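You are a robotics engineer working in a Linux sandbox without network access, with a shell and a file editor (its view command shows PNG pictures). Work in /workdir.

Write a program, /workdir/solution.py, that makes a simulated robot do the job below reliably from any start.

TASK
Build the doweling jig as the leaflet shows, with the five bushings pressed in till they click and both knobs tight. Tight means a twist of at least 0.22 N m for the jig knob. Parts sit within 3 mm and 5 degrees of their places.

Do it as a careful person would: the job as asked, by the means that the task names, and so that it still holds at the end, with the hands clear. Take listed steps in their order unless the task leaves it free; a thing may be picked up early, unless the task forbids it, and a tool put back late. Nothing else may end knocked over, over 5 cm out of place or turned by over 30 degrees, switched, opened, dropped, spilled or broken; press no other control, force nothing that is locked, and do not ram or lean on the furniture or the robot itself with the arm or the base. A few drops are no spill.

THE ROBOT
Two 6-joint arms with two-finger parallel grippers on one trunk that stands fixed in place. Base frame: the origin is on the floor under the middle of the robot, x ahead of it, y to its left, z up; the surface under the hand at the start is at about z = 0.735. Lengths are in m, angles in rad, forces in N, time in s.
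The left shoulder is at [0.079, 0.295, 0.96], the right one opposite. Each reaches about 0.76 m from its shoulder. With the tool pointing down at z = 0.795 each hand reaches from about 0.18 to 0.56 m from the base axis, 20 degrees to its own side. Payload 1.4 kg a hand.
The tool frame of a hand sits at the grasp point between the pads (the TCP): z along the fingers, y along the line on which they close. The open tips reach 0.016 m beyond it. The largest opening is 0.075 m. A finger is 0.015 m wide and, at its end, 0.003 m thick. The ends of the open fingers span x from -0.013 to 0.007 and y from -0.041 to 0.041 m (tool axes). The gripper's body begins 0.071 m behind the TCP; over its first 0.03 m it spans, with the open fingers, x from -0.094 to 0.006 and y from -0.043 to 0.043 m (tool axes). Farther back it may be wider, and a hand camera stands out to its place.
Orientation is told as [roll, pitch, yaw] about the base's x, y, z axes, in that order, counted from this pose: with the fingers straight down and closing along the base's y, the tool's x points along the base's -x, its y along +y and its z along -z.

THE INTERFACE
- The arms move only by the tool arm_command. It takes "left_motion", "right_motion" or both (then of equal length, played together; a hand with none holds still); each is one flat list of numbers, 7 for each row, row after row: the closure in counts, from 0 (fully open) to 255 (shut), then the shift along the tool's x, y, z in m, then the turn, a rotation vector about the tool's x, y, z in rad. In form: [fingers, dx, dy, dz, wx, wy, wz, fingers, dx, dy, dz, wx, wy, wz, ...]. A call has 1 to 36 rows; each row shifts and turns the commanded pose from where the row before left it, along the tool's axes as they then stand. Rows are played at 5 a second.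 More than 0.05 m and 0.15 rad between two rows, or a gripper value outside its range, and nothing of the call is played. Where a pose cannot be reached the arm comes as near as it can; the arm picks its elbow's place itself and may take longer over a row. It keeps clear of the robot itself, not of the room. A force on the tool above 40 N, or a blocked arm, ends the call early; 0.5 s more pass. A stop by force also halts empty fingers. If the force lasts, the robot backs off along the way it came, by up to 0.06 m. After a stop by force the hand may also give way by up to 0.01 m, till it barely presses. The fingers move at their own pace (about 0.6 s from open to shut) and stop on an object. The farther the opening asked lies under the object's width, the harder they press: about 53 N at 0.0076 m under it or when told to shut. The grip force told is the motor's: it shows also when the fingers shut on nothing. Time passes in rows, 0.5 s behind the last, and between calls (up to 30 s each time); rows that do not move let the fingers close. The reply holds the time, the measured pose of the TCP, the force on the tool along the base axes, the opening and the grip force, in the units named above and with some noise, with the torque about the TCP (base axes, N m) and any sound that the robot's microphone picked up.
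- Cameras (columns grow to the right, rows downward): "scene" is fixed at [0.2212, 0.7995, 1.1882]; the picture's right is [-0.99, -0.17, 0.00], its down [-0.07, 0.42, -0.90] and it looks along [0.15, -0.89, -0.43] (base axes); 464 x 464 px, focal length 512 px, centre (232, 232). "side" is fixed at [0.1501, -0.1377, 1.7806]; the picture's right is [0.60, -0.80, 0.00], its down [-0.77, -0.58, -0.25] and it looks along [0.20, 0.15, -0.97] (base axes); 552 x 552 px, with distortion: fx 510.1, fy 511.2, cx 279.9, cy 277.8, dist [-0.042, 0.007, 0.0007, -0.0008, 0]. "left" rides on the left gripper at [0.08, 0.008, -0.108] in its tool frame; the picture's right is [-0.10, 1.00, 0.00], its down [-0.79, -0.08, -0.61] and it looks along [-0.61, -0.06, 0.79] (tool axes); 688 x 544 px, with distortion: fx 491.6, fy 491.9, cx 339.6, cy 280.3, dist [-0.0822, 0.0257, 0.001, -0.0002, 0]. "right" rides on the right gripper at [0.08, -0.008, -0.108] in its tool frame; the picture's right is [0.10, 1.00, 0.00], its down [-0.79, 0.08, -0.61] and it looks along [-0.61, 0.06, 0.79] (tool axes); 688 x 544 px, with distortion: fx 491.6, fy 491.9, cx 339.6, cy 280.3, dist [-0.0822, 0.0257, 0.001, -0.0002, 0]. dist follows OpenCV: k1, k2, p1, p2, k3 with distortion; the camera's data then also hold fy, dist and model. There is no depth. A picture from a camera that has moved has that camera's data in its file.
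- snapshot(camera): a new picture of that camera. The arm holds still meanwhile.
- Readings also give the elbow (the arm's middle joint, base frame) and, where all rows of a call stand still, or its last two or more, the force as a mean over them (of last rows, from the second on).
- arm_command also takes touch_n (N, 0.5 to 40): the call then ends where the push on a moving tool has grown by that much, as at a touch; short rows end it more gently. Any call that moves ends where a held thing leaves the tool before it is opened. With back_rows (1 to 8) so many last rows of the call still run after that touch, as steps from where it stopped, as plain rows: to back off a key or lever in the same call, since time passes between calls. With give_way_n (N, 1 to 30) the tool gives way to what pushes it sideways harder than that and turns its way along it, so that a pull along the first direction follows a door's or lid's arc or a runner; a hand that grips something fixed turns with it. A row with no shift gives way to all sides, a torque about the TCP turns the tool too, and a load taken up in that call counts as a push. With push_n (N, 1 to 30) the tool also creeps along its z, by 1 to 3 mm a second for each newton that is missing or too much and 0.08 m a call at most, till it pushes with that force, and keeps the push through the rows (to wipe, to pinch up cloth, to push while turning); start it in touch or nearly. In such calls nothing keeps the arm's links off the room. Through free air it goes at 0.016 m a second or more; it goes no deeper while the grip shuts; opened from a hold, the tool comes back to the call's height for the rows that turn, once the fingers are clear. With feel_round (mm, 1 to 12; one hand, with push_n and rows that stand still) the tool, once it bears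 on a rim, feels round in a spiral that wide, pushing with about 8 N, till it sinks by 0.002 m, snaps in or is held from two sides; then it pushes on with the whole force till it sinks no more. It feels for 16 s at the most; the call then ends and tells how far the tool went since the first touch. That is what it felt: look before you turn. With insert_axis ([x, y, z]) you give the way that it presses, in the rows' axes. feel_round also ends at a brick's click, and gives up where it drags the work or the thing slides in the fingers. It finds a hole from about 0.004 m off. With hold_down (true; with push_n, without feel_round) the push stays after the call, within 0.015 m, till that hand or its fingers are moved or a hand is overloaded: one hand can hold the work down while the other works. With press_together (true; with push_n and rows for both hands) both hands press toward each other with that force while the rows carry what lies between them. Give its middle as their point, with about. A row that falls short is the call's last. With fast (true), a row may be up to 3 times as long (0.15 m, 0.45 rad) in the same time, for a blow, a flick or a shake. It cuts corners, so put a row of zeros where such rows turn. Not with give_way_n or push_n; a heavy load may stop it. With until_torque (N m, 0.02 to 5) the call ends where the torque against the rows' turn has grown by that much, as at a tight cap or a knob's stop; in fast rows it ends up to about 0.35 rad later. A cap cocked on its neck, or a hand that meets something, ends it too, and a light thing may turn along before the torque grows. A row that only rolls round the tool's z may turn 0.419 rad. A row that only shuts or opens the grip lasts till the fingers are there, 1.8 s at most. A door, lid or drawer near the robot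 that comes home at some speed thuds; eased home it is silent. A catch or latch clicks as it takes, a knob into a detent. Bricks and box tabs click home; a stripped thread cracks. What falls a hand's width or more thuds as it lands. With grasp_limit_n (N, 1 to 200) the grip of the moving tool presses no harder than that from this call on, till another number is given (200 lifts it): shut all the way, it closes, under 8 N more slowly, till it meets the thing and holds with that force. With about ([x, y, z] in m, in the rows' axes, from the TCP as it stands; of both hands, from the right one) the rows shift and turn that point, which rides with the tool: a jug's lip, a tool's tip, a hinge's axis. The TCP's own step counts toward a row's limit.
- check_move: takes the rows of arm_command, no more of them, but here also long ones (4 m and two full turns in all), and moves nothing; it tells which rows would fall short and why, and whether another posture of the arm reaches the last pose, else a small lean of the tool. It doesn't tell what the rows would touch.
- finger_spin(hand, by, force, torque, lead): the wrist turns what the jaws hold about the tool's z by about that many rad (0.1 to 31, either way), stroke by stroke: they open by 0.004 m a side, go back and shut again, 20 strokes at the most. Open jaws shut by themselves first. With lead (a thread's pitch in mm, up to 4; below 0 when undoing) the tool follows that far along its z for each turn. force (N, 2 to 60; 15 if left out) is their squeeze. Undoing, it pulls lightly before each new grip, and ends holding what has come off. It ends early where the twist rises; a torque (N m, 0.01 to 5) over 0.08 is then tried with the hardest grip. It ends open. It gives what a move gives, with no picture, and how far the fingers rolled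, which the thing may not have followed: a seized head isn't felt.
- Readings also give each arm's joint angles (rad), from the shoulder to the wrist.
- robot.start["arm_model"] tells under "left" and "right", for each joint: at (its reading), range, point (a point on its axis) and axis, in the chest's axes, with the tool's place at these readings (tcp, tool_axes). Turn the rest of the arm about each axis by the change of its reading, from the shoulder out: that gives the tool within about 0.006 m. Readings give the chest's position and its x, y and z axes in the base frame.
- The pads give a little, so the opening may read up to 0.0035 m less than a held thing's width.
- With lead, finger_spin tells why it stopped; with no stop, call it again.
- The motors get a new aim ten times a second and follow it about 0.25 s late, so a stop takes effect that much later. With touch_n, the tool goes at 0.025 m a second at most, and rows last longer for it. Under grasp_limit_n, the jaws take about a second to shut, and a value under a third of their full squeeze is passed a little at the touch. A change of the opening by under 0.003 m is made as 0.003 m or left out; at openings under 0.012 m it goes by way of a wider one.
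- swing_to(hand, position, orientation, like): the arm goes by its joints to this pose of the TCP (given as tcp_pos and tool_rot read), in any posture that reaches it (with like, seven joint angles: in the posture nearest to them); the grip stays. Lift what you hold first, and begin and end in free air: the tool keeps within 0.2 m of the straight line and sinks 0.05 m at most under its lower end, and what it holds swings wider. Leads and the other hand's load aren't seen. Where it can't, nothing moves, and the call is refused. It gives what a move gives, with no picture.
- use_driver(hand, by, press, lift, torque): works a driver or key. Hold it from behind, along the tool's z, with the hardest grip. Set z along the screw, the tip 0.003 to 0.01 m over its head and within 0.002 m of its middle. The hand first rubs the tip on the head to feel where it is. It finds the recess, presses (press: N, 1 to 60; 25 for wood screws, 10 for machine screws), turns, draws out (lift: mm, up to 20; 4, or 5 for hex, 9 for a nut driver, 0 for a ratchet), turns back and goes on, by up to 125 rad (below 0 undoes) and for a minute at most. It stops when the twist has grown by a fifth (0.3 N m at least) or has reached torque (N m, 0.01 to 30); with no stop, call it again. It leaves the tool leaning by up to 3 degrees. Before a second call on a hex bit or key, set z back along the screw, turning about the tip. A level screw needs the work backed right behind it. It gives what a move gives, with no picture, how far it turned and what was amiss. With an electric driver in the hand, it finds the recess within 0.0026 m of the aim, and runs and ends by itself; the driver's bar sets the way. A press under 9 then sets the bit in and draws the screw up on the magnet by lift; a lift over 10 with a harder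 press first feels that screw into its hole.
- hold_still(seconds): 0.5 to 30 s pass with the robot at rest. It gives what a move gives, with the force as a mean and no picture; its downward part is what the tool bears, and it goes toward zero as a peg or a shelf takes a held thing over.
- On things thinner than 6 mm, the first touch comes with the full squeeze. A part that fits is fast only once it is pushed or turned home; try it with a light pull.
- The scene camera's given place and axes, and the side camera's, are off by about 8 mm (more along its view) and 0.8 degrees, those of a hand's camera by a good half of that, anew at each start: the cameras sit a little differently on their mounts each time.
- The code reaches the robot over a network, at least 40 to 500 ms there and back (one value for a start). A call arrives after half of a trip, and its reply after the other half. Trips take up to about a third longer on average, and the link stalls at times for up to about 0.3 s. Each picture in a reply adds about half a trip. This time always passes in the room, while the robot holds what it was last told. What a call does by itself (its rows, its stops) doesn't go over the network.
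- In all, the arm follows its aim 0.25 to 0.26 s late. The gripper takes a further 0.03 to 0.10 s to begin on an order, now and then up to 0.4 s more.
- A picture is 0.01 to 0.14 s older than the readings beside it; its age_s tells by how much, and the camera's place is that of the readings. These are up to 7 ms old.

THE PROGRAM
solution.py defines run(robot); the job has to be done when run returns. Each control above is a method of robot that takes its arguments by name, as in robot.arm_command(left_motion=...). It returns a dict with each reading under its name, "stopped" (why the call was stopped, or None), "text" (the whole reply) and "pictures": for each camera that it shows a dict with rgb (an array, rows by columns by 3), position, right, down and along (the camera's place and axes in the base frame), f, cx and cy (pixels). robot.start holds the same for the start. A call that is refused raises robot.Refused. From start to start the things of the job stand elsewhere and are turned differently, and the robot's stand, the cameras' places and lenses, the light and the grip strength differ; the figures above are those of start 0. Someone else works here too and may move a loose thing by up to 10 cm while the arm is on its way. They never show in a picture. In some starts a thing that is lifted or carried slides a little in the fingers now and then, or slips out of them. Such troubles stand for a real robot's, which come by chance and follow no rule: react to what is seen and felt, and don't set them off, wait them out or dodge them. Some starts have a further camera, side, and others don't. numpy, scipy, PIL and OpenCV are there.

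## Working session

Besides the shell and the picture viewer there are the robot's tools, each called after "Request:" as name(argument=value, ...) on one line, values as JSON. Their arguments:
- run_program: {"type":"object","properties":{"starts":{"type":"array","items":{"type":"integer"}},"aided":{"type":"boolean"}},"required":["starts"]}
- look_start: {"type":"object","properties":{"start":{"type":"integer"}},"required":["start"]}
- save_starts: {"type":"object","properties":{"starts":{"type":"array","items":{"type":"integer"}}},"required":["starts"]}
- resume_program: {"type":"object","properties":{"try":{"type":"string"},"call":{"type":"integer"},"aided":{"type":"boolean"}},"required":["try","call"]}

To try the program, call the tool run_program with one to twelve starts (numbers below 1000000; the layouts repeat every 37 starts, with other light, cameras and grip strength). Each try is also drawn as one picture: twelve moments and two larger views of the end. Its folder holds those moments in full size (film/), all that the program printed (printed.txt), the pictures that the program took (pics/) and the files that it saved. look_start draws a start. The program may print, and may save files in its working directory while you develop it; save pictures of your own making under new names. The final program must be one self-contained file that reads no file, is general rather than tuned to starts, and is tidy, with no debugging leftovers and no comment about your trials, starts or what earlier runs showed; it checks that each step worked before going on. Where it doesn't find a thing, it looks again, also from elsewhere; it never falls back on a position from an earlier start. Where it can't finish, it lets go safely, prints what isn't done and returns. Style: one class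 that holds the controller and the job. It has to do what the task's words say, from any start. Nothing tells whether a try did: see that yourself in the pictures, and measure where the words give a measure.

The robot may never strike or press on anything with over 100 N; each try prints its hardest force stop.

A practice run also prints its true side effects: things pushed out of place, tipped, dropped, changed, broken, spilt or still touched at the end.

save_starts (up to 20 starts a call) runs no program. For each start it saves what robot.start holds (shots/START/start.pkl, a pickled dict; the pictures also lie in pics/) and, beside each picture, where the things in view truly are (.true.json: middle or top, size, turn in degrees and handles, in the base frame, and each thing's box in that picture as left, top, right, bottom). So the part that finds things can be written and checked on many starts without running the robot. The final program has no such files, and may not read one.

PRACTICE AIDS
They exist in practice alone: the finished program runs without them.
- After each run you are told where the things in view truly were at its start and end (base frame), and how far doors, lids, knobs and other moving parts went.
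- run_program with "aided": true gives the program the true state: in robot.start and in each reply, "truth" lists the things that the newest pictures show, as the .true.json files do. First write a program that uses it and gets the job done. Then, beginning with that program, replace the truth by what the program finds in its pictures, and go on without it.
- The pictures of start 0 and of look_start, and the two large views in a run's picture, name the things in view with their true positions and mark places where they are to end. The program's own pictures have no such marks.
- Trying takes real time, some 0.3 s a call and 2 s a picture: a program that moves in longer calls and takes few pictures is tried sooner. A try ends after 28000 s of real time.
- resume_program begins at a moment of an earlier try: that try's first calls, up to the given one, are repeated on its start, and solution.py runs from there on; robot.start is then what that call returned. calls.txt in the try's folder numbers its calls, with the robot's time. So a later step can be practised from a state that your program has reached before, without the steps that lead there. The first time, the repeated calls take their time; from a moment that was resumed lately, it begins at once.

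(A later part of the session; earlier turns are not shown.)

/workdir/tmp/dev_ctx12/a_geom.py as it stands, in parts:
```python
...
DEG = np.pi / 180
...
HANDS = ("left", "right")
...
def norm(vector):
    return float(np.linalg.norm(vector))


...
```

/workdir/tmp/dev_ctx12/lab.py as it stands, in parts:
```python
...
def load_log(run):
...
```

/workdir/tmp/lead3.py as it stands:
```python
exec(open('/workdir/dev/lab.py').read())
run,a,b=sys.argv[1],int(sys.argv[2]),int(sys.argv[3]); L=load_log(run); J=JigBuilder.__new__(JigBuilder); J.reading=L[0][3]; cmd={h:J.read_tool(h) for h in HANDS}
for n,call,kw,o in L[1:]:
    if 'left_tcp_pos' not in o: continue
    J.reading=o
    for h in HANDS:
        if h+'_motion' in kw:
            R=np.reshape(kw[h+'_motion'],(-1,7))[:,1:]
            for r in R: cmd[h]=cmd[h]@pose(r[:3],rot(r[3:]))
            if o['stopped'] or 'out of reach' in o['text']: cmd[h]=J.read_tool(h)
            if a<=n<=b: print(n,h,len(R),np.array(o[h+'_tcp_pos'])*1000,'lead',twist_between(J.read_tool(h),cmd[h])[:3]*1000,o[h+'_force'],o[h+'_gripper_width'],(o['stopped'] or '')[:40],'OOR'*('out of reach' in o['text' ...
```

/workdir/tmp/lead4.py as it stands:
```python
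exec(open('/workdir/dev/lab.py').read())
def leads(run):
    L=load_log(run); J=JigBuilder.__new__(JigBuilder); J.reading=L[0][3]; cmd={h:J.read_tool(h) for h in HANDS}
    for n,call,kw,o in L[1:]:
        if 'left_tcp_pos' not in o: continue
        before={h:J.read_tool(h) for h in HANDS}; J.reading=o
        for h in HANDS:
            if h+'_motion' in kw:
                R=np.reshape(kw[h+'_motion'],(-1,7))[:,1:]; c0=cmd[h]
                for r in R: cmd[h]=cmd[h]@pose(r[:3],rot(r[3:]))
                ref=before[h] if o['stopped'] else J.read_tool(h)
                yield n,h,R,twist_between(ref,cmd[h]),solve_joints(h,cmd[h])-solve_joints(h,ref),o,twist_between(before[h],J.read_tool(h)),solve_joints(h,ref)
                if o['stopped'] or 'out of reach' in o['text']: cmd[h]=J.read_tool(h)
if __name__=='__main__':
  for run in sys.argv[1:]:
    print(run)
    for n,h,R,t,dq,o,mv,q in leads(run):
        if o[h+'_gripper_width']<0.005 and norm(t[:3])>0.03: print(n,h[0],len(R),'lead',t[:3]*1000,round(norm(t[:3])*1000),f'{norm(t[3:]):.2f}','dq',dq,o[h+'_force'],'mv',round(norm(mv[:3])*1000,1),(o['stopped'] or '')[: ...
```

View /workdir/tmp/m.png

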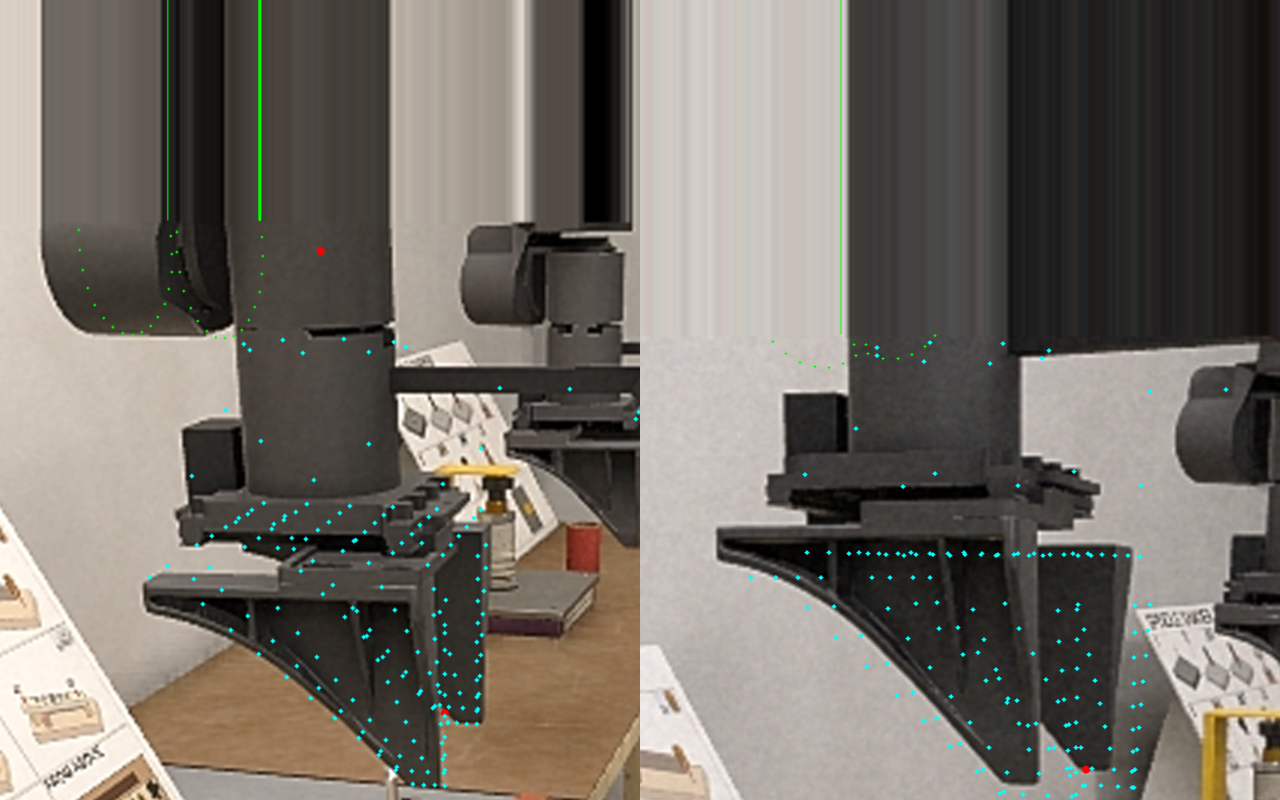

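View /workdir/runs/024_start143/film/10_414s.png

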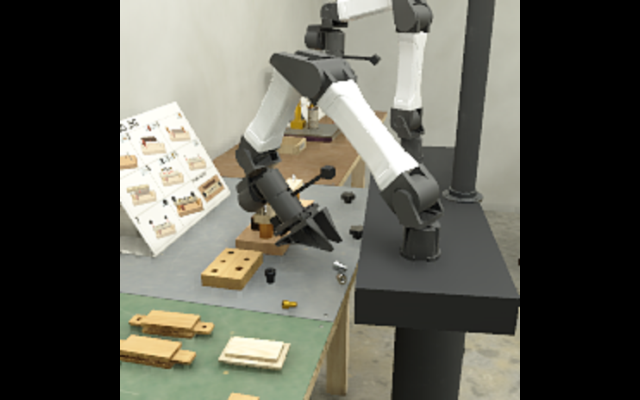

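```bash
cd /workdir; export OMP_NUM_THREADS=1; cat > tmp/lead5.py <<'E'
__name__='x'
exec(open('/workdir/tmp/lead4.py').read())
R=[]
for d in sorted(glob.glob('/workdir/runs/0[012]*')):
    run=os.path.basename(d)
    if not os.path.exists(d+'/log.pkl'): continue
    try:
        for n,h,rows,t,dq,o,mv,q in leads(run):
            if norm(t[:3])>0.05 and (not o['stopped'] or 'blocked' in o['stopped']) and 'out of reach' not in o['text']: R.append((norm(t[:3])*1000,norm(t[3:]),abs(dq).max(),norm(dq),run,n,dq,o[h+'_force'],bool(o['stopped']),round(o[h+'_gripper_width']*1000),norm(mv[:3])*1000))
    except Exception as e: print(run,e)
pickle.dump(R,open('/workdir/tmp/leads.pkl','wb'))
ok=[r for r in R if not r[8]]
for k in (0,1,2):
    print('key',k)
    for r in sorted(ok,key=lambda r:-r[k])[:8]: print(f'{r[0]:.0f} {r[1]:.2f} {r[2]:.2f} {r[3]:.2f}',*r[4:])
print('blocked')
for r in R:
    if r[8]: print(f'{r[0]:.0f} {r[1]:.2f} {r[2]:.2f} {r[3]:.2f}',*r[4:])
E
python3 tmp/lead5.py; grep -h "press [0-9]" runs/02[1-4]_*/notes.txt | wc -l; grep -h -A1 "heard: snap" runs/02[1-4]_*/notes.txt | grep "press" | awk '{print $4}' | sort -n | uniq -c
```

```text
004_start6 tuple indices must be integers or slices, not str
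005_start43 'pictures'
005_start6 'pictures'
006_start3 'pictures'
key 0
133 0.42 0.15 0.26 024_start131 241 [-0.    0.15  0.11  0.15  0.11 -0.03] [0.8, -0.3, 25.0] False 0 5.486346689738064
130 0.39 0.23 0.30 022_start26 273 [ 0.    0.15  0.09  0.07 -0.23 -0.  ] [0.1, 0.6, 23.7] False 0 3.942080668885447
130 0.39 0.24 0.31 018_start2 373 [-0.    0.16  0.07  0.07 -0.24  0.  ] [-0.1, 0.6, 24.1] False 0 3.997499218261399
128 0.00 0.51 0.72 012_start14 232 [ 0.04 -0.01 -0.5   0.51 -0.01 -0.04] [0.3, 0.7, -0.3] False 40 31.659753631385026
128 0.01 0.65 0.85 012_start14 234 [ 0.05  0.12 -0.65  0.54 -0.   -0.05] [1.1, 0.0, 0.4] False 40 375.6020899835357
126 0.03 0.52 0.69 012_start14 231 [ 0.04 -0.04 -0.45  0.52 -0.   -0.04] [0.8, 0.5, 0.0] False 12 73.137131472324
120 0.37 0.15 0.25 024_start131 274 [-0.    0.14  0.07  0.15 -0.12  0.03] [-0.6, 1.5, 20.3] False 0 3.6455452267116515
118 0.39 0.13 0.24 022_start34 709 [ 0.01  0.13  0.09  0.12 -0.09 -0.1 ] [-1.4, -0.6, 19.1] False 37 2.012461179749859
key 1
133 0.42 0.15 0.26 024_start131 241 [-0.    0.15  0.11  0.15  0.11 -0.03] [0.8, -0.3, 25.0] False 0 5.486346689738064
118 0.39 0.13 0.24 022_start34 709 [ 0.01  0.13  0.09  0.12 -0.09 -0.1 ] [-1.4, -0.6, 19.1] False 37 2.012461179749859
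117 0.39 0.13 0.24 021_start18 859 [ 0.    0.13  0.09  0.13 -0.09 -0.08] [1.6, 0.5, 21.8] False 38 0.46904157598229723
114 0.39 0.14 0.24 023_start55 739 [ 0.    0.12  0.08  0.14 -0.09 -0.09] [0.5, -0.8, 20.9] False 37 0.4582575694956365
130 0.39 0.24 0.31 018_start2 373 [-0.    0.16  0.07  0.07 -0.24  0.  ] [-0.1, 0.6, 24.1] False 0 3.997499218261399
116 0.39 0.13 0.23 023_start55 723 [ 0.01  0.13  0.08  0.13 -0.09 -0.07] [0.0, -1.3, 20.5] False 37 0.45825756949553653
130 0.39 0.23 0.30 022_start26 273 [ 0.    0.15  0.09  0.07 -0.23 -0.  ] [0.1, 0.6, 23.7] False 0 3.942080668885447
115 0.38 0.12 0.23 021_start18 858 [ 0.    0.12  0.1   0.12 -0.1  -0.08] [0.5, -1.0, 21.9] False 38 0.33166247903560386
key 2
128 0.01 0.65 0.85 012_start14 234 [ 0.05  0.12 -0.65  0.54 -0.   -0.05] [1.1, 0.0, 0.4] False 40 375.6020899835357
98 0.16 0.55 0.62 012_start14 229 [ 0.03 -0.14 -0.25  0.55 -0.01 -0.03] [2.3, 0.4, 5.5] False 12 36.000138888621024
126 0.03 0.52 0.69 012_start14 231 [ 0.04 -0.04 -0.45  0.52 -0.   -0.04] [0.8, 0.5, 0.0] False 12 73.137131472324
128 0.00 0.51 0.72 012_start14 232 [ 0.04 -0.01 -0.5   0.51 -0.01 -0.04] [0.3, 0.7, -0.3] False 40 31.659753631385026
97 0.08 0.38 0.46 012_start14 272 [ 0.   -0.04 -0.26  0.38 -0.01 -0.  ] [-0.1, -2.2, 3.4] False 12 20.457516955877118
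68 0.07 0.35 0.42 012_start14 228 [ 0.02 -0.06 -0.22  0.35 -0.02 -0.03] [-3.5, -0.3, 13.5] False 12 15.826875876179681
116 0.00 0.27 0.33 012_start14 273 [ 0.   -0.15 -0.12  0.27 -0.   -0.  ] [-0.1, -0.1, -0.9] False 40 35.11196377305039
56 0.01 0.26 0.35 012_start14 195 [ 0.01  0.02 -0.26  0.24 -0.01 -0.02] [-2.1, -1.1, 0.2] False 40 25.87160605760688
blocked
104 0.25 0.18 0.26 018_start14 667 [ 0.    0.18  0.1  -0.07 -0.14 -0.  ] [0.5, 0.1, 1.9] True 0 10.030453628824622
126 0.37 0.18 0.24 024_start114 339 [ 0.    0.11  0.07  0.18  0.06 -0.04] [0.4, -0.4, 0.6] True 0 5.860034129593433
123 0.37 0.18 0.24 024_start114 351 [-0.    0.11  0.06  0.18 -0.07  0.03] [-0.4, 1.0, 0.9] True 0 7.743384273042395
125 0.37 0.19 0.24 024_start114 362 [-0.    0.11  0.06  0.19 -0.05  0.03] [0.1, 0.0, 0.0] True 0 6.920260110718482
127 0.38 0.19 0.24 024_start114 374 [ 0.    0.11  0.07  0.19  0.05 -0.04] [-0.8, -0.9, 0.9] True 0 6.789698078707164
138 0.40 0.21 0.26 024_start114 387 [ 0.    0.11  0.07  0.21 -0.06  0.03] [-0.9, 0.4, 0.8] True 0 7.580237463298864
137 0.40 0.20 0.25 024_start114 401 [ 0.    0.11  0.08  0.2   0.04 -0.04] [-0.5, 0.6, -0.5] True 0 7.50533143838435
132 0.39 0.20 0.26 024_start114 414 [-0.    0.11  0.07  0.2  -0.09  0.02] [-0.3, -0.4, 0.0] True 0 7.695453203028336
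133 0.39 0.20 0.24 024_start114 426 [ 0.    0.11  0.07  0.2  -0.02  0.04] [-0.1, 0.2, 0.6] True 0 8.958236433584448
517
     85 22
     61 27
```

```bash
cd /workdir; export OMP_NUM_THREADS=1; cat > tmp/lead6.py <<'E'
__name__='x'
exec(open('/workdir/tmp/lead4.py').read())
R=[]
for d in sorted(glob.glob('/workdir/runs/0[12]*')):
    run=os.path.basename(d); last={h:(np.zeros(6),np.zeros(6)) for h in HANDS}
    if not os.path.exists(d+'/log.pkl') or run<'017': continue
    for n,h,rows,t,dq,o,mv,q in leads(run):
        if norm(t[:3])>0.04 and (not o['stopped'] or 'blocked' in o['stopped']) and 'out of reach' not in o['text']:
            g=t-last[h][0]; gq=dq-last[h][1]
            R.append((norm(g[:3])*1000,norm(g[3:]),abs(gq).max(),norm(t[:3])*1000,run,n,dq,gq,len(rows),bool(o['stopped']),round(o[h+'_gripper_width']*1000),round(norm(mv[:3])*1000)))
        last[h]=(t*(not o['stopped']),dq*(not o['stopped']))
ok=[r for r in R if not r[9]]
for k in (0,1,2):
    print('key',k)
    for r in sorted(ok,key=lambda r:-r[k])[:7]: print(f'{r[0]:.0f} {r[1]:.2f} {r[2]:.2f} {r[3]:.0f}',*r[4:])
print('presses')
for r in sorted([r for r in ok if r[10]==0],key=lambda r:-r[0])[:7]: print(f'{r[0]:.0f} {r[1]:.2f} {r[2]:.2f} {r[3]:.0f}',*r[4:])
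print('joint 4')
for r in sorted(ok,key=lambda r:-abs(r[6][3]))[:7]: print(f'{r[0]:.0f} {r[1]:.2f} {r[2]:.2f} {r[3]:.0f}',*r[4:])
print('blocked')
for r in R:
    if r[9]: print(f'{r[0]:.0f} {r[1]:.2f} {r[2]:.2f} {r[3]:.0f}',*r[4:])
for run in ('018_start14',):
    for n,h,rows,t,dq,o,mv,q in leads(run):
        if 661<n<669: print(n,len(rows),t[:3]*1000,dq,o[h+'_force'],(o['stopped'] or '')[:70])
E
python3 tmp/lead6.py
```

```text
key 0
113 0.34 0.15 110 022_start34 692 [-0.    0.14  0.06  0.1  -0.08 -0.  ] [-0.    0.15  0.05  0.13 -0.08  0.02] 4 False 38 7
111 0.33 0.15 110 022_start34 704 [ 0.    0.15  0.06  0.11 -0.08 -0.  ] [ 0.01  0.15  0.05  0.13 -0.08  0.01] 4 False 38 7
107 0.30 0.16 101 021_start18 849 [-0.    0.13  0.08  0.05 -0.09 -0.  ] [ 0.    0.16  0.06  0.09 -0.08  0.02] 4 False 39 6
106 0.31 0.14 104 023_start55 715 [-0.    0.14  0.07  0.08 -0.08 -0.01] [-0.    0.14  0.07  0.1  -0.09  0.01] 4 False 37 6
105 0.31 0.15 104 023_start55 730 [-0.    0.14  0.06  0.09 -0.08 -0.  ] [ 0.    0.15  0.05  0.1  -0.09  0.02] 4 False 39 6
97 0.27 0.15 90 024_start119 742 [-0.    0.12  0.08  0.02 -0.09  0.  ] [-0.    0.15  0.05  0.06 -0.1   0.03] 4 False 38 6
90 0.22 0.13 84 024_start116 758 [-0.    0.11  0.09  0.01 -0.03 -0.  ] [-0.    0.13  0.07  0.02 -0.04  0.02] 4 False 38 6
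key 1
113 0.34 0.15 110 022_start34 692 [-0.    0.14  0.06  0.1  -0.08 -0.  ] [-0.    0.15  0.05  0.13 -0.08  0.02] 4 False 38 7
111 0.33 0.15 110 022_start34 704 [ 0.    0.15  0.06  0.11 -0.08 -0.  ] [ 0.01  0.15  0.05  0.13 -0.08  0.01] 4 False 38 7
106 0.31 0.14 104 023_start55 715 [-0.    0.14  0.07  0.08 -0.08 -0.01] [-0.    0.14  0.07  0.1  -0.09  0.01] 4 False 37 6
105 0.31 0.15 104 023_start55 730 [-0.    0.14  0.06  0.09 -0.08 -0.  ] [ 0.    0.15  0.05  0.1  -0.09  0.02] 4 False 39 6
107 0.30 0.16 101 021_start18 849 [-0.    0.13  0.08  0.05 -0.09 -0.  ] [ 0.    0.16  0.06  0.09 -0.08  0.02] 4 False 39 6
97 0.27 0.15 90 024_start119 742 [-0.    0.12  0.08  0.02 -0.09  0.  ] [-0.    0.15  0.05  0.06 -0.1   0.03] 4 False 38 6
89 0.24 0.13 89 024_start124 641 [ 0.    0.11  0.09  0.01 -0.09 -0.01] [ 0.01  0.13  0.07  0.03 -0.1  -0.  ] 4 False 37 5
key 2
107 0.30 0.16 101 021_start18 849 [-0.    0.13  0.08  0.05 -0.09 -0.  ] [ 0.    0.16  0.06  0.09 -0.08  0.02] 4 False 39 6
64 0.21 0.15 95 023_start47 335 [-0.    0.11  0.03  0.19  0.11 -0.12] [-0.    0.06  0.02  0.15  0.09 -0.09] 6 False 37 5
97 0.27 0.15 90 024_start119 742 [-0.    0.12  0.08  0.02 -0.09  0.  ] [-0.    0.15  0.05  0.06 -0.1   0.03] 4 False 38 6
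113 0.34 0.15 110 022_start34 692 [-0.    0.14  0.06  0.1  -0.08 -0.  ] [-0.    0.15  0.05  0.13 -0.08  0.02] 4 False 38 7
105 0.31 0.15 104 023_start55 730 [-0.    0.14  0.06  0.09 -0.08 -0.  ] [ 0.    0.15  0.05  0.1  -0.09  0.02] 4 False 39 6
111 0.33 0.15 110 022_start34 704 [ 0.    0.15  0.06  0.11 -0.08 -0.  ] [ 0.01  0.15  0.05  0.13 -0.08  0.01] 4 False 38 7
75 0.23 0.15 65 024_start114 425 [ 0.    0.05  0.03  0.1  -0.01  0.02] [ 0.    0.07  0.01  0.15 -0.01  0.01] 5 False 0 6
presses
75 0.23 0.15 65 024_start114 425 [ 0.    0.05  0.03  0.1  -0.01  0.02] [ 0.    0.07  0.01  0.15 -0.01  0.01] 5 False 0 6
73 0.22 0.13 68 024_start114 400 [ 0.    0.05  0.04  0.1   0.03 -0.02] [ 0.    0.06  0.03  0.13  0.01 -0.02] 5 False 0 7
68 0.20 0.12 63 024_start114 373 [ 0.    0.05  0.04  0.09  0.02 -0.02] [ 0.    0.05  0.04  0.12  0.01 -0.02] 5 False 0 4
67 0.21 0.13 65 024_start114 413 [-0.    0.05  0.03  0.1  -0.04  0.01] [ 0.01  0.05  0.03  0.13 -0.03  0.02] 5 False 0 5
64 0.20 0.13 61 024_start114 350 [-0.    0.06  0.03  0.09 -0.03  0.02] [ 0.    0.06  0.01  0.13 -0.02  0.02] 5 False 0 4
63 0.20 0.12 62 024_start114 361 [-0.    0.06  0.03  0.1  -0.02  0.02] [ 0.    0.05  0.02  0.12 -0.04  0.03] 5 False 0 4
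62 0.18 0.10 69 024_start114 386 [ 0.    0.05  0.03  0.11 -0.03  0.01] [ 0.    0.04  0.04  0.1  -0.03  0.01] 5 False 0 4
joint 4
64 0.21 0.15 95 023_start47 335 [-0.    0.11  0.03  0.19  0.11 -0.12] [-0.    0.06  0.02  0.15  0.09 -0.09] 6 False 37 5
22 0.07 0.03 133 024_start131 241 [-0.    0.15  0.11  0.15  0.11 -0.03] [ 0.    0.02  0.02  0.03  0.02 -0.01] 3 False 0 5
31 0.10 0.04 120 024_start131 274 [-0.    0.14  0.07  0.15 -0.12  0.03] [-0.    0.04  0.02  0.04 -0.03  0.01] 4 False 0 4
2 0.02 0.01 114 023_start55 739 [ 0.    0.12  0.08  0.14 -0.09 -0.09] [-0.    0.   -0.    0.01  0.   -0.01] 3 False 37 0
27 0.09 0.04 110 023_start71 278 [-0.    0.13  0.07  0.14 -0.04  0.  ] [ 0.    0.04  0.02  0.04 -0.01  0.  ] 4 False 0 5
2 0.01 0.02 117 021_start18 859 [ 0.    0.13  0.09  0.13 -0.09 -0.08] [-0.    0.   -0.01  0.02  0.   -0.  ] 3 False 38 0
2 0.04 0.04 113 023_start55 738 [ 0.    0.12  0.08  0.13 -0.09 -0.07] [ 0.   -0.    0.    0.   -0.01 -0.04] 3 False 37 1
blocked
9 0.02 0.02 104 018_start14 667 [ 0.    0.18  0.1  -0.07 -0.14 -0.  ] [ 0.    0.02  0.01 -0.01 -0.01  0.  ] 3 True 0 10
64 0.19 0.09 126 024_start114 339 [ 0.    0.11  0.07  0.18  0.06 -0.04] [ 0.    0.06  0.04  0.09  0.04 -0.02] 5 True 0 6
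63 0.19 0.09 123 024_start114 351 [-0.    0.11  0.06  0.18 -0.07  0.03] [ 0.    0.06  0.04  0.09 -0.04  0.02] 5 True 0 8
63 0.19 0.09 125 024_start114 362 [-0.    0.11  0.06  0.19 -0.05  0.03] [ 0.    0.06  0.04  0.09 -0.03  0.02] 5 True 0 7
64 0.19 0.10 127 024_start114 374 [ 0.    0.11  0.07  0.19  0.05 -0.04] [ 0.    0.06  0.04  0.1   0.03 -0.02] 5 True 0 7
69 0.20 0.10 138 024_start114 387 [ 0.    0.11  0.07  0.21 -0.06  0.03] [-0.    0.06  0.04  0.1  -0.03  0.02] 5 True 0 8
69 0.21 0.10 137 024_start114 401 [ 0.    0.11  0.08  0.2   0.04 -0.04] [-0.    0.06  0.04  0.1   0.02 -0.02] 5 True 0 8
68 0.20 0.11 132 024_start114 414 [-0.    0.11  0.07  0.2  -0.09  0.02] [ 0.    0.06  0.04  0.11 -0.05  0.01] 5 True 0 8
68 0.20 0.10 133 024_start114 426 [ 0.    0.11  0.07  0.2  -0.02  0.04] [-0.    0.06  0.04  0.1  -0.01  0.02] 5 True 0 9
662 3 [-11.65 -14.11 -43.53] [ 0.    0.09  0.03 -0.02 -0.06 -0.  ] [-1.2, -1.5, 16.7] 
663 3 [-16.75 -20.59 -58.73] [ 0.    0.11  0.05 -0.03 -0.08 -0.  ] [-0.7, 0.3, 21.8] 
664 3 [-20.05 -25.13 -69.57] [ 0.    0.13  0.07 -0.05 -0.1  -0.  ] [0.2, -0.2, 27.1] 
665 3 [-23.2  -29.39 -75.51] [ 0.    0.15  0.08 -0.05 -0.11 -0.  ] [0.7, 0.5, 29.3] 
666 3 [-27.3  -34.17 -84.83] [ 0.    0.16  0.09 -0.06 -0.13 -0.  ] [1.0, 0.5, 32.8] 
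667 3 [-30.68 -37.75 -92.06] [ 0.    0.18  0.1  -0.07 -0.14 -0.  ] [0.5, 0.1, 1.9] stopped in row 3 (right hand): the arm was blocked (hand on something 
668 2 [ 2.38  2.79 12.84] [-0.   -0.01 -0.03  0.02  0.02  0.  ] [-1.5, -0.3, -1.7] 
```

```bash
cd /workdir; export OMP_NUM_THREADS=1; python3 tmp/lead3.py 024_start119 345 358; python3 tmp/lead3.py 024_start114 430 447;  python3 - <<'E'
exec(open('/workdir/dev/lab.py').read())
L=load_log('024_start119')
for n,call,kw,o in L:
    if n in (350,351,352,353): print(n,call,o['t'],o['left_joint angles'] if 'left_joint angles' in o else '',{k:np.reshape(v,(-1,7))[:,1:].round(3).tolist() for k,v in kw.items() if 'motion' in k})
E
```

```text
345 left 11 [ 464.7 -102.1  849. ] lead [-0.29  6.82 -5.79] [-0.7, -0.1, -0.1] 0.0186  
346 left 2 [ 465.4 -104.2  848. ] lead [-0.15  1.64 -5.25] [-0.9, -0.3, 1.2] 0.0186  
347 left 2 [ 464.5 -105.1  848.1] lead [ 0.9  0.9 -0.1] [-0.7, 1.3, 0.1] 0.0186  
348 left 2 [ 465.2 -105.9  849. ] lead [ 0.2  1.7 -1. ] [-1.4, 0.9, 0.2] 0.0266  
350 left 3 [ 465.6 -106.   876.1] lead [-0.1   2.24  6.94] [1.3, -4.5, -0.7] 0.0266  
351 left 30 [ 267.6  412.4 1012. ] lead [-17.7    4.68 -23.67] [1.1, 0.5, -0.2] 0.0266  
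352 left 3 [ 283.8  406.1 1035.2] lead [-16.2   6.3 -23.2] [-1.9, 0.6, -1.5] 0.0266  
353 left 3 [251.5 418.2 989.4] lead [-18.14   2.24 -24.62] [0.7, 0.6, 1.2] 0.0266  
354 right 19 [ 473.1 -109.1  874.9] lead [ 2.23 -0.81 -2.78] [0.1, -0.7, 0.3] 0.0349  
356 right 2 [ 473.6 -109.3  874.5] lead [ 1.73 -0.61 -2.38] [-1.9, -0.1, -0.5] 0.0  
357 right 4 [ 477.4 -106.5  856.9] lead [-0.38 -2.7  -3.34] [-0.9, -0.7, -0.6] 0.0  
358 right 2 [ 475.1 -108.5  853. ] lead [-0.19 -2.79 -0.4 ] [0.5, 0.6, 0.2] 0.0  
431 left 2 [510.4 -22.3 892.9] lead [ 5.7 -1.7  4.8] [-0.1, -0.3, 0.0] 0.075  
432 left 3 [509.8 -21.6 913.9] lead [ 5.87 -1.69 13.84] [2.6, -1.8, -0.4] 0.075  
433 left 16 [252.7 430.6 998.3] lead [-0.39 -2.56 -8.81] [0.2, -1.3, -1.5] 0.075  
434 right 22 [571.5 -35.4 864. ] lead [6.15 6.38 8.31] [-3.2, -3.0, 0.1] 0.035  
436 right 2 [572.8 -33.9 865.2] lead [4.85 4.88 7.11] [0.2, -1.2, 0.5] 0.0  
437 right 3 [577.4 -28.9 859.9] lead [3.32 5.86 5.81] [-1.6, -1.5, -0.1] 0.0  
438 right 2 [576.1 -28.3 855.3] lead [3.09 6.24 9.1 ] [1.5, 0.4, 1.1] 0.0  
439 right 2 [576.  -28.3 855.5] lead [ 2.96  6.63 12.19] [1.4, 0.6, 0.2] 0.0  
440 right 2 [575.7 -31.1 854.9] lead [0.3 2.8 0.6] [0.3, 1.3, 0.9] 0.0  
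441 right 2 [575.1 -32.6 854.4] lead [0.6 1.5 0.5] [-1.6, -1.5, 0.8] 0.0  
442 right 3 [572.6 -34.6 875.4] lead [3.06 3.29 9.52] [2.5, 2.2, 0.7] 0.0  
443 right 2 [572.1 -32.7 864.3] lead [3.75 4.69 9.31] [3.3, 2.4, -0.2] 0.035  
445 right 2 [571.4 -33.8 861.5] lead [ 4.45  5.79 12.11] [0.8, 0.8, 0.2] 0.0  
446 right 2 [566.8 -37.5 854.3] lead [4.6 3.7 7.2] [-4.5, -3.6, -0.9] 0.0  
447 right 2 [563.2 -41.3 849.6] lead [3.6 3.8 4.7] [-0.4, -1.4, -0.2] 0.0  
350 arm_command 586.1 [1.033, 0.977, 0.0, 1.143, 0.658, 2.295, -1.983] {'left_motion': [[0.008, 0.001, -0.008, 0.0, -0.0, 0.0], [0.008, 0.001, -0.008, 0.0, -0.0, 0.0], [0.008, 0.001, -0.008, 0.0, -0.0, 0.0]]}
351 arm_command 593.7 [-0.478, 0.005, 0.0, 1.689, 1.414, 1.614, 0.068] {'left_motion': [[0.006, -0.013, -0.021, 0.019, -0.003, 0.018], [0.0, 0.0, 0.0, 0.0, 0.0, 0.0], [0.022, -0.027, 0.012, 0.044, -0.024, -0.116], [0.024, -0.026, 0.011, 0.045, -0.021, -0.118], [0.025, -0.024, 0.01, 0.045, -0.018, -0.12], [0.026, -0.022, 0.009, 0.045, -0.015, -0.121], [0.027, -0.02, 0.008, 0.045, -0.013, -0.123], [0.027, -0.019, 0.007, 0.045, -0.01, -0.124], [0.028, -0.017, 0.006, 0.045, -0.007, -0.126], [0.028, -0.015, 0.005, 0.044, -0.005, -0.127], [0.028, -0.013, 0.004, 0.043, -0.002, -0.129], [0.028, -0.011, 0.003, 0.042, -0.0, -0.13], [0.028, -0.009, 0.002, 0.041, 0.002, -0.131], [0.027, -0.007, 0.001, 0.04, 0.004, -0.133], [0.027, -0.006, 0.001, 0.039, 0.005, -0.134], [0.026, -0.004, -0.0, 0.038, 0.007, -0.135], [0.025, -0.003, -0.001, 0.036, 0.008, -0.136], [0.024, -0.001, -0.001, 0.035, 0.009, -0.137], [0.023, -0.0, -0.002, 0.034, 0.01, -0.138], [0.022, 0.001, -0.002, 0.033, 0.011, -0.139], [0.021, 0.002, -0.003, 0.032, 0.011, -0.14], [0.02, 0.003, -0.003, 0.031, 0.012, -0.141], [0.018, 0.004, -0.003, 0.03, 0.012, -0.141],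 [0.017, 0.004, -0.003, 0.029, 0.013, -0.142], [0.016, 0.005, -0.004, 0.029, 0.013, -0.143], [0.015, 0.005, -0.004, 0.028, 0.014, -0.143], [0.013, 0.005, -0.004, 0.028, 0.014, -0.144], [0.0, 0.0, 0.0, 0.0, 0.0, 0.0], [0.0, 0.0, 0.0, 0.0, 0.0, 0.0], [0.0, 0.0, 0.0, 0.0, 0.0, 0.0]]}
352 arm_command 595.1 [-0.407, 0.045, 0.0, 1.552, 1.492, 1.655, 0.108] {'left_motion': [[-0.006, -0.007, -0.012, -0.022, -0.013, 0.018], [-0.007, -0.006, -0.012, -0.022, -0.013, 0.018], [0.0, 0.0, 0.0, 0.0, 0.0, 0.0]]}
353 arm_command 597.1 [-0.55, -0.017, 0.0, 1.805, 1.349, 1.581, 0.031] {'left_motion': [[0.012, 0.012, 0.024, 0.037, 0.027, -0.032], [0.014, 0.012, 0.024, 0.04, 0.022, -0.033], [0.0, 0.0, 0.0, 0.0, 0.0, 0.0]]}
```

```bash
cd /workdir; export OMP_NUM_THREADS=1; cat > tmp/lead7.py <<'E'
__name__='x'
exec(open('/workdir/tmp/lead4.py').read())
run,hand,a,b=sys.argv[1],sys.argv[2],int(sys.argv[3]),int(sys.argv[4])
for n,h,rows,t,dq,o,mv,q in leads(run):
    if h==hand and a<=n<=b and (len(sys.argv)<6 or len(rows)>8): print(n,len(rows),t[:3]*1000,t[3:]/DEG,'q',q/DEG,'dq',dq/DEG,[l for l in o['text'].split('\n') if not l.startswith(('t:','left_','right_','chest','stops so'))])
E
python3 tmp/lead7.py 024_start119 left 300 420 | cut -c1-220 | head -70
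```

```text
301 13 [-0.33 -1.15  2.18] [ 0.24 -0.12  0.28] q [-14.66  57.28 -25.76 -63.04  16.38  32.16] dq [-0.24 -0.18 -0.14  0.35  0.49  0.32] ["left joints allow a turn about the tool's z of: [2.618, -1.396]"]
302 2 [-1.86 -0.83 -0.67] [ 0.27 -0.02  0.37] q [-14.89  58.51 -25.66 -64.46  16.81  32.38] dq [-0.26 -0.23  0.6  -0.2   0.56  0.42] ["left joints allow a turn about the tool's z of: [2.618, -1.396]"]
304 2 [-2.51 -1.92 -2.  ] [-0.06  0.35 -0.35] q [-15.22  59.35 -25.43 -66.05  16.66  30.92] dq [-0.19 -0.08  0.5  -0.12 -0.21 -0.05] ["left joints allow a turn about the tool's z of: [2.618, -1.396]"]
305 3 [-2.   -0.24 -3.98] [-0.07  0.42 -0.3 ] q [-15.35  60.99 -24.77 -68.24  16.    30.58] dq [ 0.    0.22  0.38 -0.26 -0.31 -0.17] ["left joints allow a turn about the tool's z of: [2.618, -1.396]"]
306 2 [-1.58 -0.26 -4.35] [-0.02  0.63 -0.08] q [-15.15  60.91 -24.15 -69.02  15.79  30.25] dq [-0.01  0.58 -0.34  0.38 -0.2   0.04] ["left joints allow a turn about the tool's z of: [2.618, -1.396]"]
307 4 [ 0.56 -1.25 -2.84] [-0.15  0.22  0.06] q [-15.11  62.05 -24.24 -69.42  15.81  30.3 ] dq [-0.06  0.69 -0.79  0.33 -0.11  0.21] ["left joints allow a turn about the tool's z of: [2.618, -1.396]"]
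308 2 [-0.6  -0.83 -3.34] [-0.2   0.15  0.09] q [-15.18  62.47 -25.45 -68.93  15.91  30.44] dq [-0.04  0.37  0.   -0.21 -0.13  0.25] ["left joints allow a turn about the tool's z of: [2.618, -1.396]"]
309 2 [-1.2  -0.23 -3.34] [-0.18  0.35  0.16] q [-15.23  62.49 -25.41 -69.2   15.93  30.4 ] dq [ 0.    0.35 -0.03  0.05 -0.14  0.28] ["left joints allow a turn about the tool's z of: [2.618, -1.396]"]
310 3 [2.66 0.4  8.85] [-0.31 -0.86  0.4 ] q [-15.28  58.49 -27.91 -61.5   15.67  30.34] dq [ 0.1  -0.85 -0.13  0.15  0.1   0.31] ["left joints allow a turn about the tool's z of: [2.618, -1.396]"]
311 31 [ 2.33 -0.05  2.65] [-0.03 -0.62  0.13] q [ -59.5    54.05  -22.03  -53.4    40.64 -113.27] dq [ 0.12  0.04 -0.27 -0.27  0.48 -0.24] ["left joints allow a turn about the tool's z of: [0.0, -4.189]"]
312 2 [2.63 1.08 1.46] [ 0.03 -0.78  0.16] q [ -59.46   55.25  -22.04  -54.98   40.98 -113.37] dq [ 0.19 -0.05  0.29 -0.87  0.62 -0.38] ["left joints allow a turn about the tool's z of: [0.0, -4.189]"]
314 2 [ 1.39  1.95 -1.11] [ 1.13 -0.1  -0.61] q [ -58.96   55.8   -20.81  -57.93   41.09 -113.42] dq [ 0.21 -0.09  0.62 -0.5   0.3  -1.35] ["left joints allow a turn about the tool's z of: [0.0, -4.189]"]
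315 2 [1.74 0.41 0.92] [ 1.71  0.21 -1.26] q [ -58.95   55.75  -19.82  -58.33   40.99 -113.57] dq [ 0.21 -0.08 -0.04  0.27  0.09 -2.16] ["left joints allow a turn about the tool's z of: [0.0, -4.189]"]
317 2 [ 1.99 -1.76  3.35] [ 1.83  0.22 -2.08] q [ -58.92   55.76  -19.86  -57.92   40.75 -113.62] dq [ 0.19 -0.39  0.04 -0.02 -0.16 -3.15] ["left joints allow a turn about the tool's z of: [0.0, -4.189]"]
318 2 [ 2.64 -3.24  6.39] [ 2.04 -0.05 -2.79] q [ -58.94   55.82  -20.01  -57.75   40.46 -113.59] dq [ 0.19 -0.76  0.25 -0.47 -0.12 -4.17] ["left joints allow a turn about the tool's z of: [0.0, -4.189]"]
319 2 [ 3.58 -3.92  7.03] [ 2.14 -0.35 -3.38] q [ -59.01   55.71  -20.41  -57.17   40.47 -113.66] dq [ 0.26 -1.02  0.88 -1.54 -0.11 -5.13] ["left joints allow a turn about the tool's z of: [0.0, -4.189]"]
320 2 [ 4.53 -4.6   7.67] [ 2.23 -0.65 -3.98] q [ -59.01   55.71  -20.41  -57.17   40.47 -113.66] dq [ 0.34 -1.29  1.52 -2.61 -0.11 -6.1 ] ["left joints allow a turn about the tool's z of: [0.0, -4.189]"]
321 2 [ 5.58 -3.97  7.71] [ 2.57 -0.77 -4.51] q [ -59.1    55.73  -20.47  -57.42   40.53 -113.64] dq [ 0.51 -1.57  2.2  -3.43 -0.18 -7.09] ["left joints allow a turn about the tool's z of: [0.0, -4.189]"]
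322 2 [ 6.63 -3.33  4.79] [ 2.92 -0.9  -5.04] q [ -59.11   55.72  -20.45  -57.42   40.53 -113.62] dq [ 0.67 -1.55  3.05 -4.7  -0.21 -8.07] ['left hand out of reach, approached as far as the arm can: row 1 (row 1: joint 6
323 2 [ 6.63 -3.38  1.71] [ 2.92 -0.9  -5.04] q [ -59.11   55.71  -20.46  -57.41   40.53 -113.62] dq [ 0.66 -1.23  3.2  -5.16 -0.21 -8.06] ['left hand out of reach, approached as far as the arm can: row 1 (row 1: joint 6
324 11 [  5.86   5.65 -11.29] [ 4.57  1.72 -5.16] q [ -59.22   55.58  -20.56  -57.22   40.51 -113.7 ] dq [ 1.36 -0.85  3.82 -3.47 -1.65 -8.29] ['left hand out of reach, approached as far as the arm can: row 1 (row 1: joi
325 11 [ 1.69 -5.58 -9.95] [ 3.33  1.89 -6.22] q [ -59.24   55.68  -20.98  -56.89   40.59 -113.61] dq [ 0.56 -0.48  2.61 -3.45 -2.55 -8.12] ['left hand out of reach, approached as far as the arm can: row 1 (row 1: joint 
326 11 [ -4.04   2.44 -17.76] [ 4.47  2.59 -5.95] q [ -59.29   55.43  -21.74  -55.81   40.46 -113.71] dq [ 0.42 -1.15  5.28 -3.83 -2.32 -7.68] ['left hand out of reach, approached as far as the arm can: row 1 (row 1: joi
327 11 [  4.73  10.88 -13.03] [ 4.75  2.14 -5.09] q [ -59.49   55.65  -22.47  -55.24   40.82 -113.53] dq [ 1.59 -1.84  5.84 -4.19 -1.94 -8.38] ['left hand out of reach, approached as far as the arm can: row 1 (row 1: joi
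328 11 [ 4.42 -0.9  -8.18] [ 3.27  1.83 -5.75] q [ -59.47   55.59  -22.27  -55.49   40.77 -113.7 ] dq [ 1.04 -1.13  3.45 -3.78 -2.54 -8.17] ['left hand out of reach, approached as far as the arm can: row 1 (row 1: joint 
329 2 [0. 0. 0.] [0. 0. 0.] q [ -59.47   55.59  -22.27  -55.49   40.77 -113.7 ] dq [0. 0. 0. 0. 0. 0.] ["left joints allow a turn about the tool's z of: [0.0, -1.571]"]
330 2 [ 2.07  3.02 -0.45] [-0.3  -0.26 -0.38] q [ -59.35   55.6   -22.37  -54.75   40.74 -113.62] dq [ 0.41 -0.93  2.15 -2.26 -0.24 -1.  ] ["left joints allow a turn about the tool's z of: [0.0, -4.189]"]
331 2 [ 3.65  5.54 -0.9 ] [-0.61 -0.51 -0.77] q [ -59.27   55.54  -22.25  -54.87   40.71 -113.71] dq [ 0.75 -1.76  4.08 -4.34 -0.47 -1.9 ] ['left hand out of reach, approached as far as the arm can: row 1 (row 1: joint 6
333 2 [ 1.26  1.88 -3.76] [-0.13 -0.15 -0.6 ] q [ -59.24   55.69  -21.59  -55.89   40.8  -113.67] dq [ 0.29 -0.5   2.06 -2.47 -0.28 -1.11] ["left joints allow a turn about the tool's z of: [0.0, -4.189]"]
334 2 [ 2.52  3.76 -7.52] [-0.26 -0.3  -1.19] q [ -59.24   55.69  -21.59  -55.89   40.8  -113.67] dq [ 0.58 -0.93  4.02 -4.91 -0.57 -2.22] ['left hand out of reach, approached as far as the arm can: row 1 (row 1: joint 6
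335 2 [ 2.56 -0.32  1.04] [-0.29 -0.32 -0.63] q [ -59.24   55.64  -20.45  -56.71   40.74 -113.62] dq [ 0.28 -0.45  0.92 -1.65 -0.22 -1.17] ["left joints allow a turn about the tool's z of: [0.0, -4.189]"]
336 2 [ 5.12 -0.64  2.08] [-0.57 -0.64 -1.25] q [ -59.24   55.64  -20.45  -56.71   40.74 -113.62] dq [ 0.56 -0.88  1.81 -3.27 -0.46 -2.33] ['left hand out of reach, approached as far as the arm can: row 1 (row 1: joint 6
337 2 [ 1.96 -0.42  3.34] [ 0.05 -0.03 -0.68] q [ -59.19   55.74  -19.88  -57.84   40.82 -113.64] dq [ 0.23 -0.55  0.35 -0.52 -0.3  -1.14] ["left joints allow a turn about the tool's z of: [0.0, -4.189]"]
339 2 [ 4.59 -0.71  5.55] [ 0.13 -0.05 -1.18] q [ -59.19   55.74  -19.88  -57.84   40.82 -113.64] dq [ 0.52 -0.77  0.33 -0.86 -0.55 -2.13] ['left hand out of reach, approached as far as the arm can: row 1 (row 1: joint 6
340 2 [ 1.13  1.91 -0.6 ] [ 0.47  0.23 -0.52] q [ -59.18   55.89  -20.67  -57.66   40.84 -113.65] dq [ 0.27 -0.38  0.8  -0.53 -0.26 -0.98] ["left joints allow a turn about the tool's z of: [0.0, -4.189]"]
341 2 [ 2.26  3.82 -1.19] [ 0.94  0.47 -1.03] q [ -59.18   55.89  -20.67  -57.66   40.84 -113.65] dq [ 0.55 -0.75  1.57 -1.05 -0.52 -1.96] ['left hand out of reach, approached as far as the arm can: row 1 (row 1: joint 6
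342 2 [ 0.53  0.51 -0.9 ] [ 0.1  -0.2  -0.54] q [ -59.01   55.88  -21.02  -56.82   40.62 -113.74] dq [ 0.1  -0.37  1.14 -1.37 -0.04 -0.9 ] ["left joints allow a turn about the tool's z of: [0.0, -4.189]"]
343 2 [ 1.01  1.06 -3.87] [ 0.21 -0.4  -1.08] q [ -59.01   55.88  -21.02  -56.82   40.62 -113.74] dq [ 0.21 -0.53  2.4  -3.06 -0.08 -1.79] ['left hand out of reach, approached as far as the arm can: row 1 (row 1: joint 6
344 2 [ 1.19  0.74 -5.66] [ 0.17 -0.53 -1.22] q [ -59.01   56.06  -21.18  -56.6    40.59 -113.52] dq [ 0.2  -0.41  2.7  -3.73 -0.04 -2.  ] ['left hand out of reach, approached as far as the arm can: row 1 (row 1: joint 6
345 11 [-0.29  6.82 -5.79] [ 1.8   1.43 -1.29] q [ -58.79   56.8   -20.01  -58.21   40.   -113.7 ] dq [ 0.57 -0.77  2.13 -0.44 -0.93 -2.13] ["left joints allow a turn about the tool's z of: [0.0, -4.189]"]
346 2 [-0.15  1.64 -5.25] [ 0.31  0.2  -1.02] q [ -59.05   57.37  -19.95  -59.69   41.14 -113.63] dq [ 0.2  -0.42  2.11 -2.3  -0.48 -1.48] ["left joints allow a turn about the tool's z of: [0.0, -4.189]"]
347 2 [ 0.9  0.9 -0.1] [-0.59 -0.02  0.  ] q [ -59.23   57.77  -20.79  -58.68   41.47 -113.54] dq [ 0.19 -0.41  0.84 -1.01 -0.33 -0.09] ["left joints allow a turn about the tool's z of: [0.0, -4.189]"]
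348 2 [ 0.2  1.7 -1. ] [-0.76 -0.14 -0.09] q [ -59.22   58.11  -21.75  -57.77   41.48 -113.44] dq [ 0.17 -0.74  1.8  -1.91 -0.35 -0.19] ["left joints allow a turn about the tool's z of: [0.0, -4.189]"]
350 3 [-0.1   2.24  6.94] [-1.41 -0.47 -0.01] q [ -59.19   55.99  -24.42  -52.36   41.49 -113.59] dq [ 0.18 -2.02  2.48 -1.96 -0.37 -0.08] ["left joints allow a turn about the tool's z of: [0.0, -1.396]"]
351 30 [-17.7    4.68 -23.67] [-2.93 -0.14  2.01] q [27.36  0.16  6.83 -9.06  2.55  3.92] dq [ 4.65 -2.    7.54 -4.27 -2.68 -2.57] ["left joints allow a turn about the tool's z of: [2.269, -2.094]"]
352 3 [-16.2   6.3 -23.2] [-2.37  0.07  1.68] q [23.27  2.64 -1.14 -4.5   4.77  6.25] dq [ 4.09 -2.47  7.97 -4.57 -2.21 -2.32] ["left joints allow a turn about the tool's z of: [2.269, -2.094]"]
353 3 [-18.14   2.24 -24.62] [-2.72 -0.78  1.76] q [ 31.55  -0.93  13.34 -12.68   0.64   1.74] dq [ 4.62 -2.07  7.77 -4.79 -2.69 -2.86] ["left joints allow a turn about the tool's z of: [2.269, -2.094]"]
419 12 [-10.18   1.78 -13.07] [-2.75 -0.17  1.52] q [-25.62  48.13 -12.79 -37.06  -0.81 -19.98] dq [ 0.67 -2.17  6.97 -6.16 -2.38  0.94] ["left joints allow a turn about the tool's z of: [1.745, -2.443]"]
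420 3 [ -9.89   0.42 -13.81] [-2.73 -0.09  1.36] q [-25.56  48.63  -9.99 -40.83  -1.04 -20.03] dq [ 0.53 -1.58  6.24 -5.94 -2.38  0.95] ["left joints allow a turn about the tool's z of: [1.745, -2.443]"]
```

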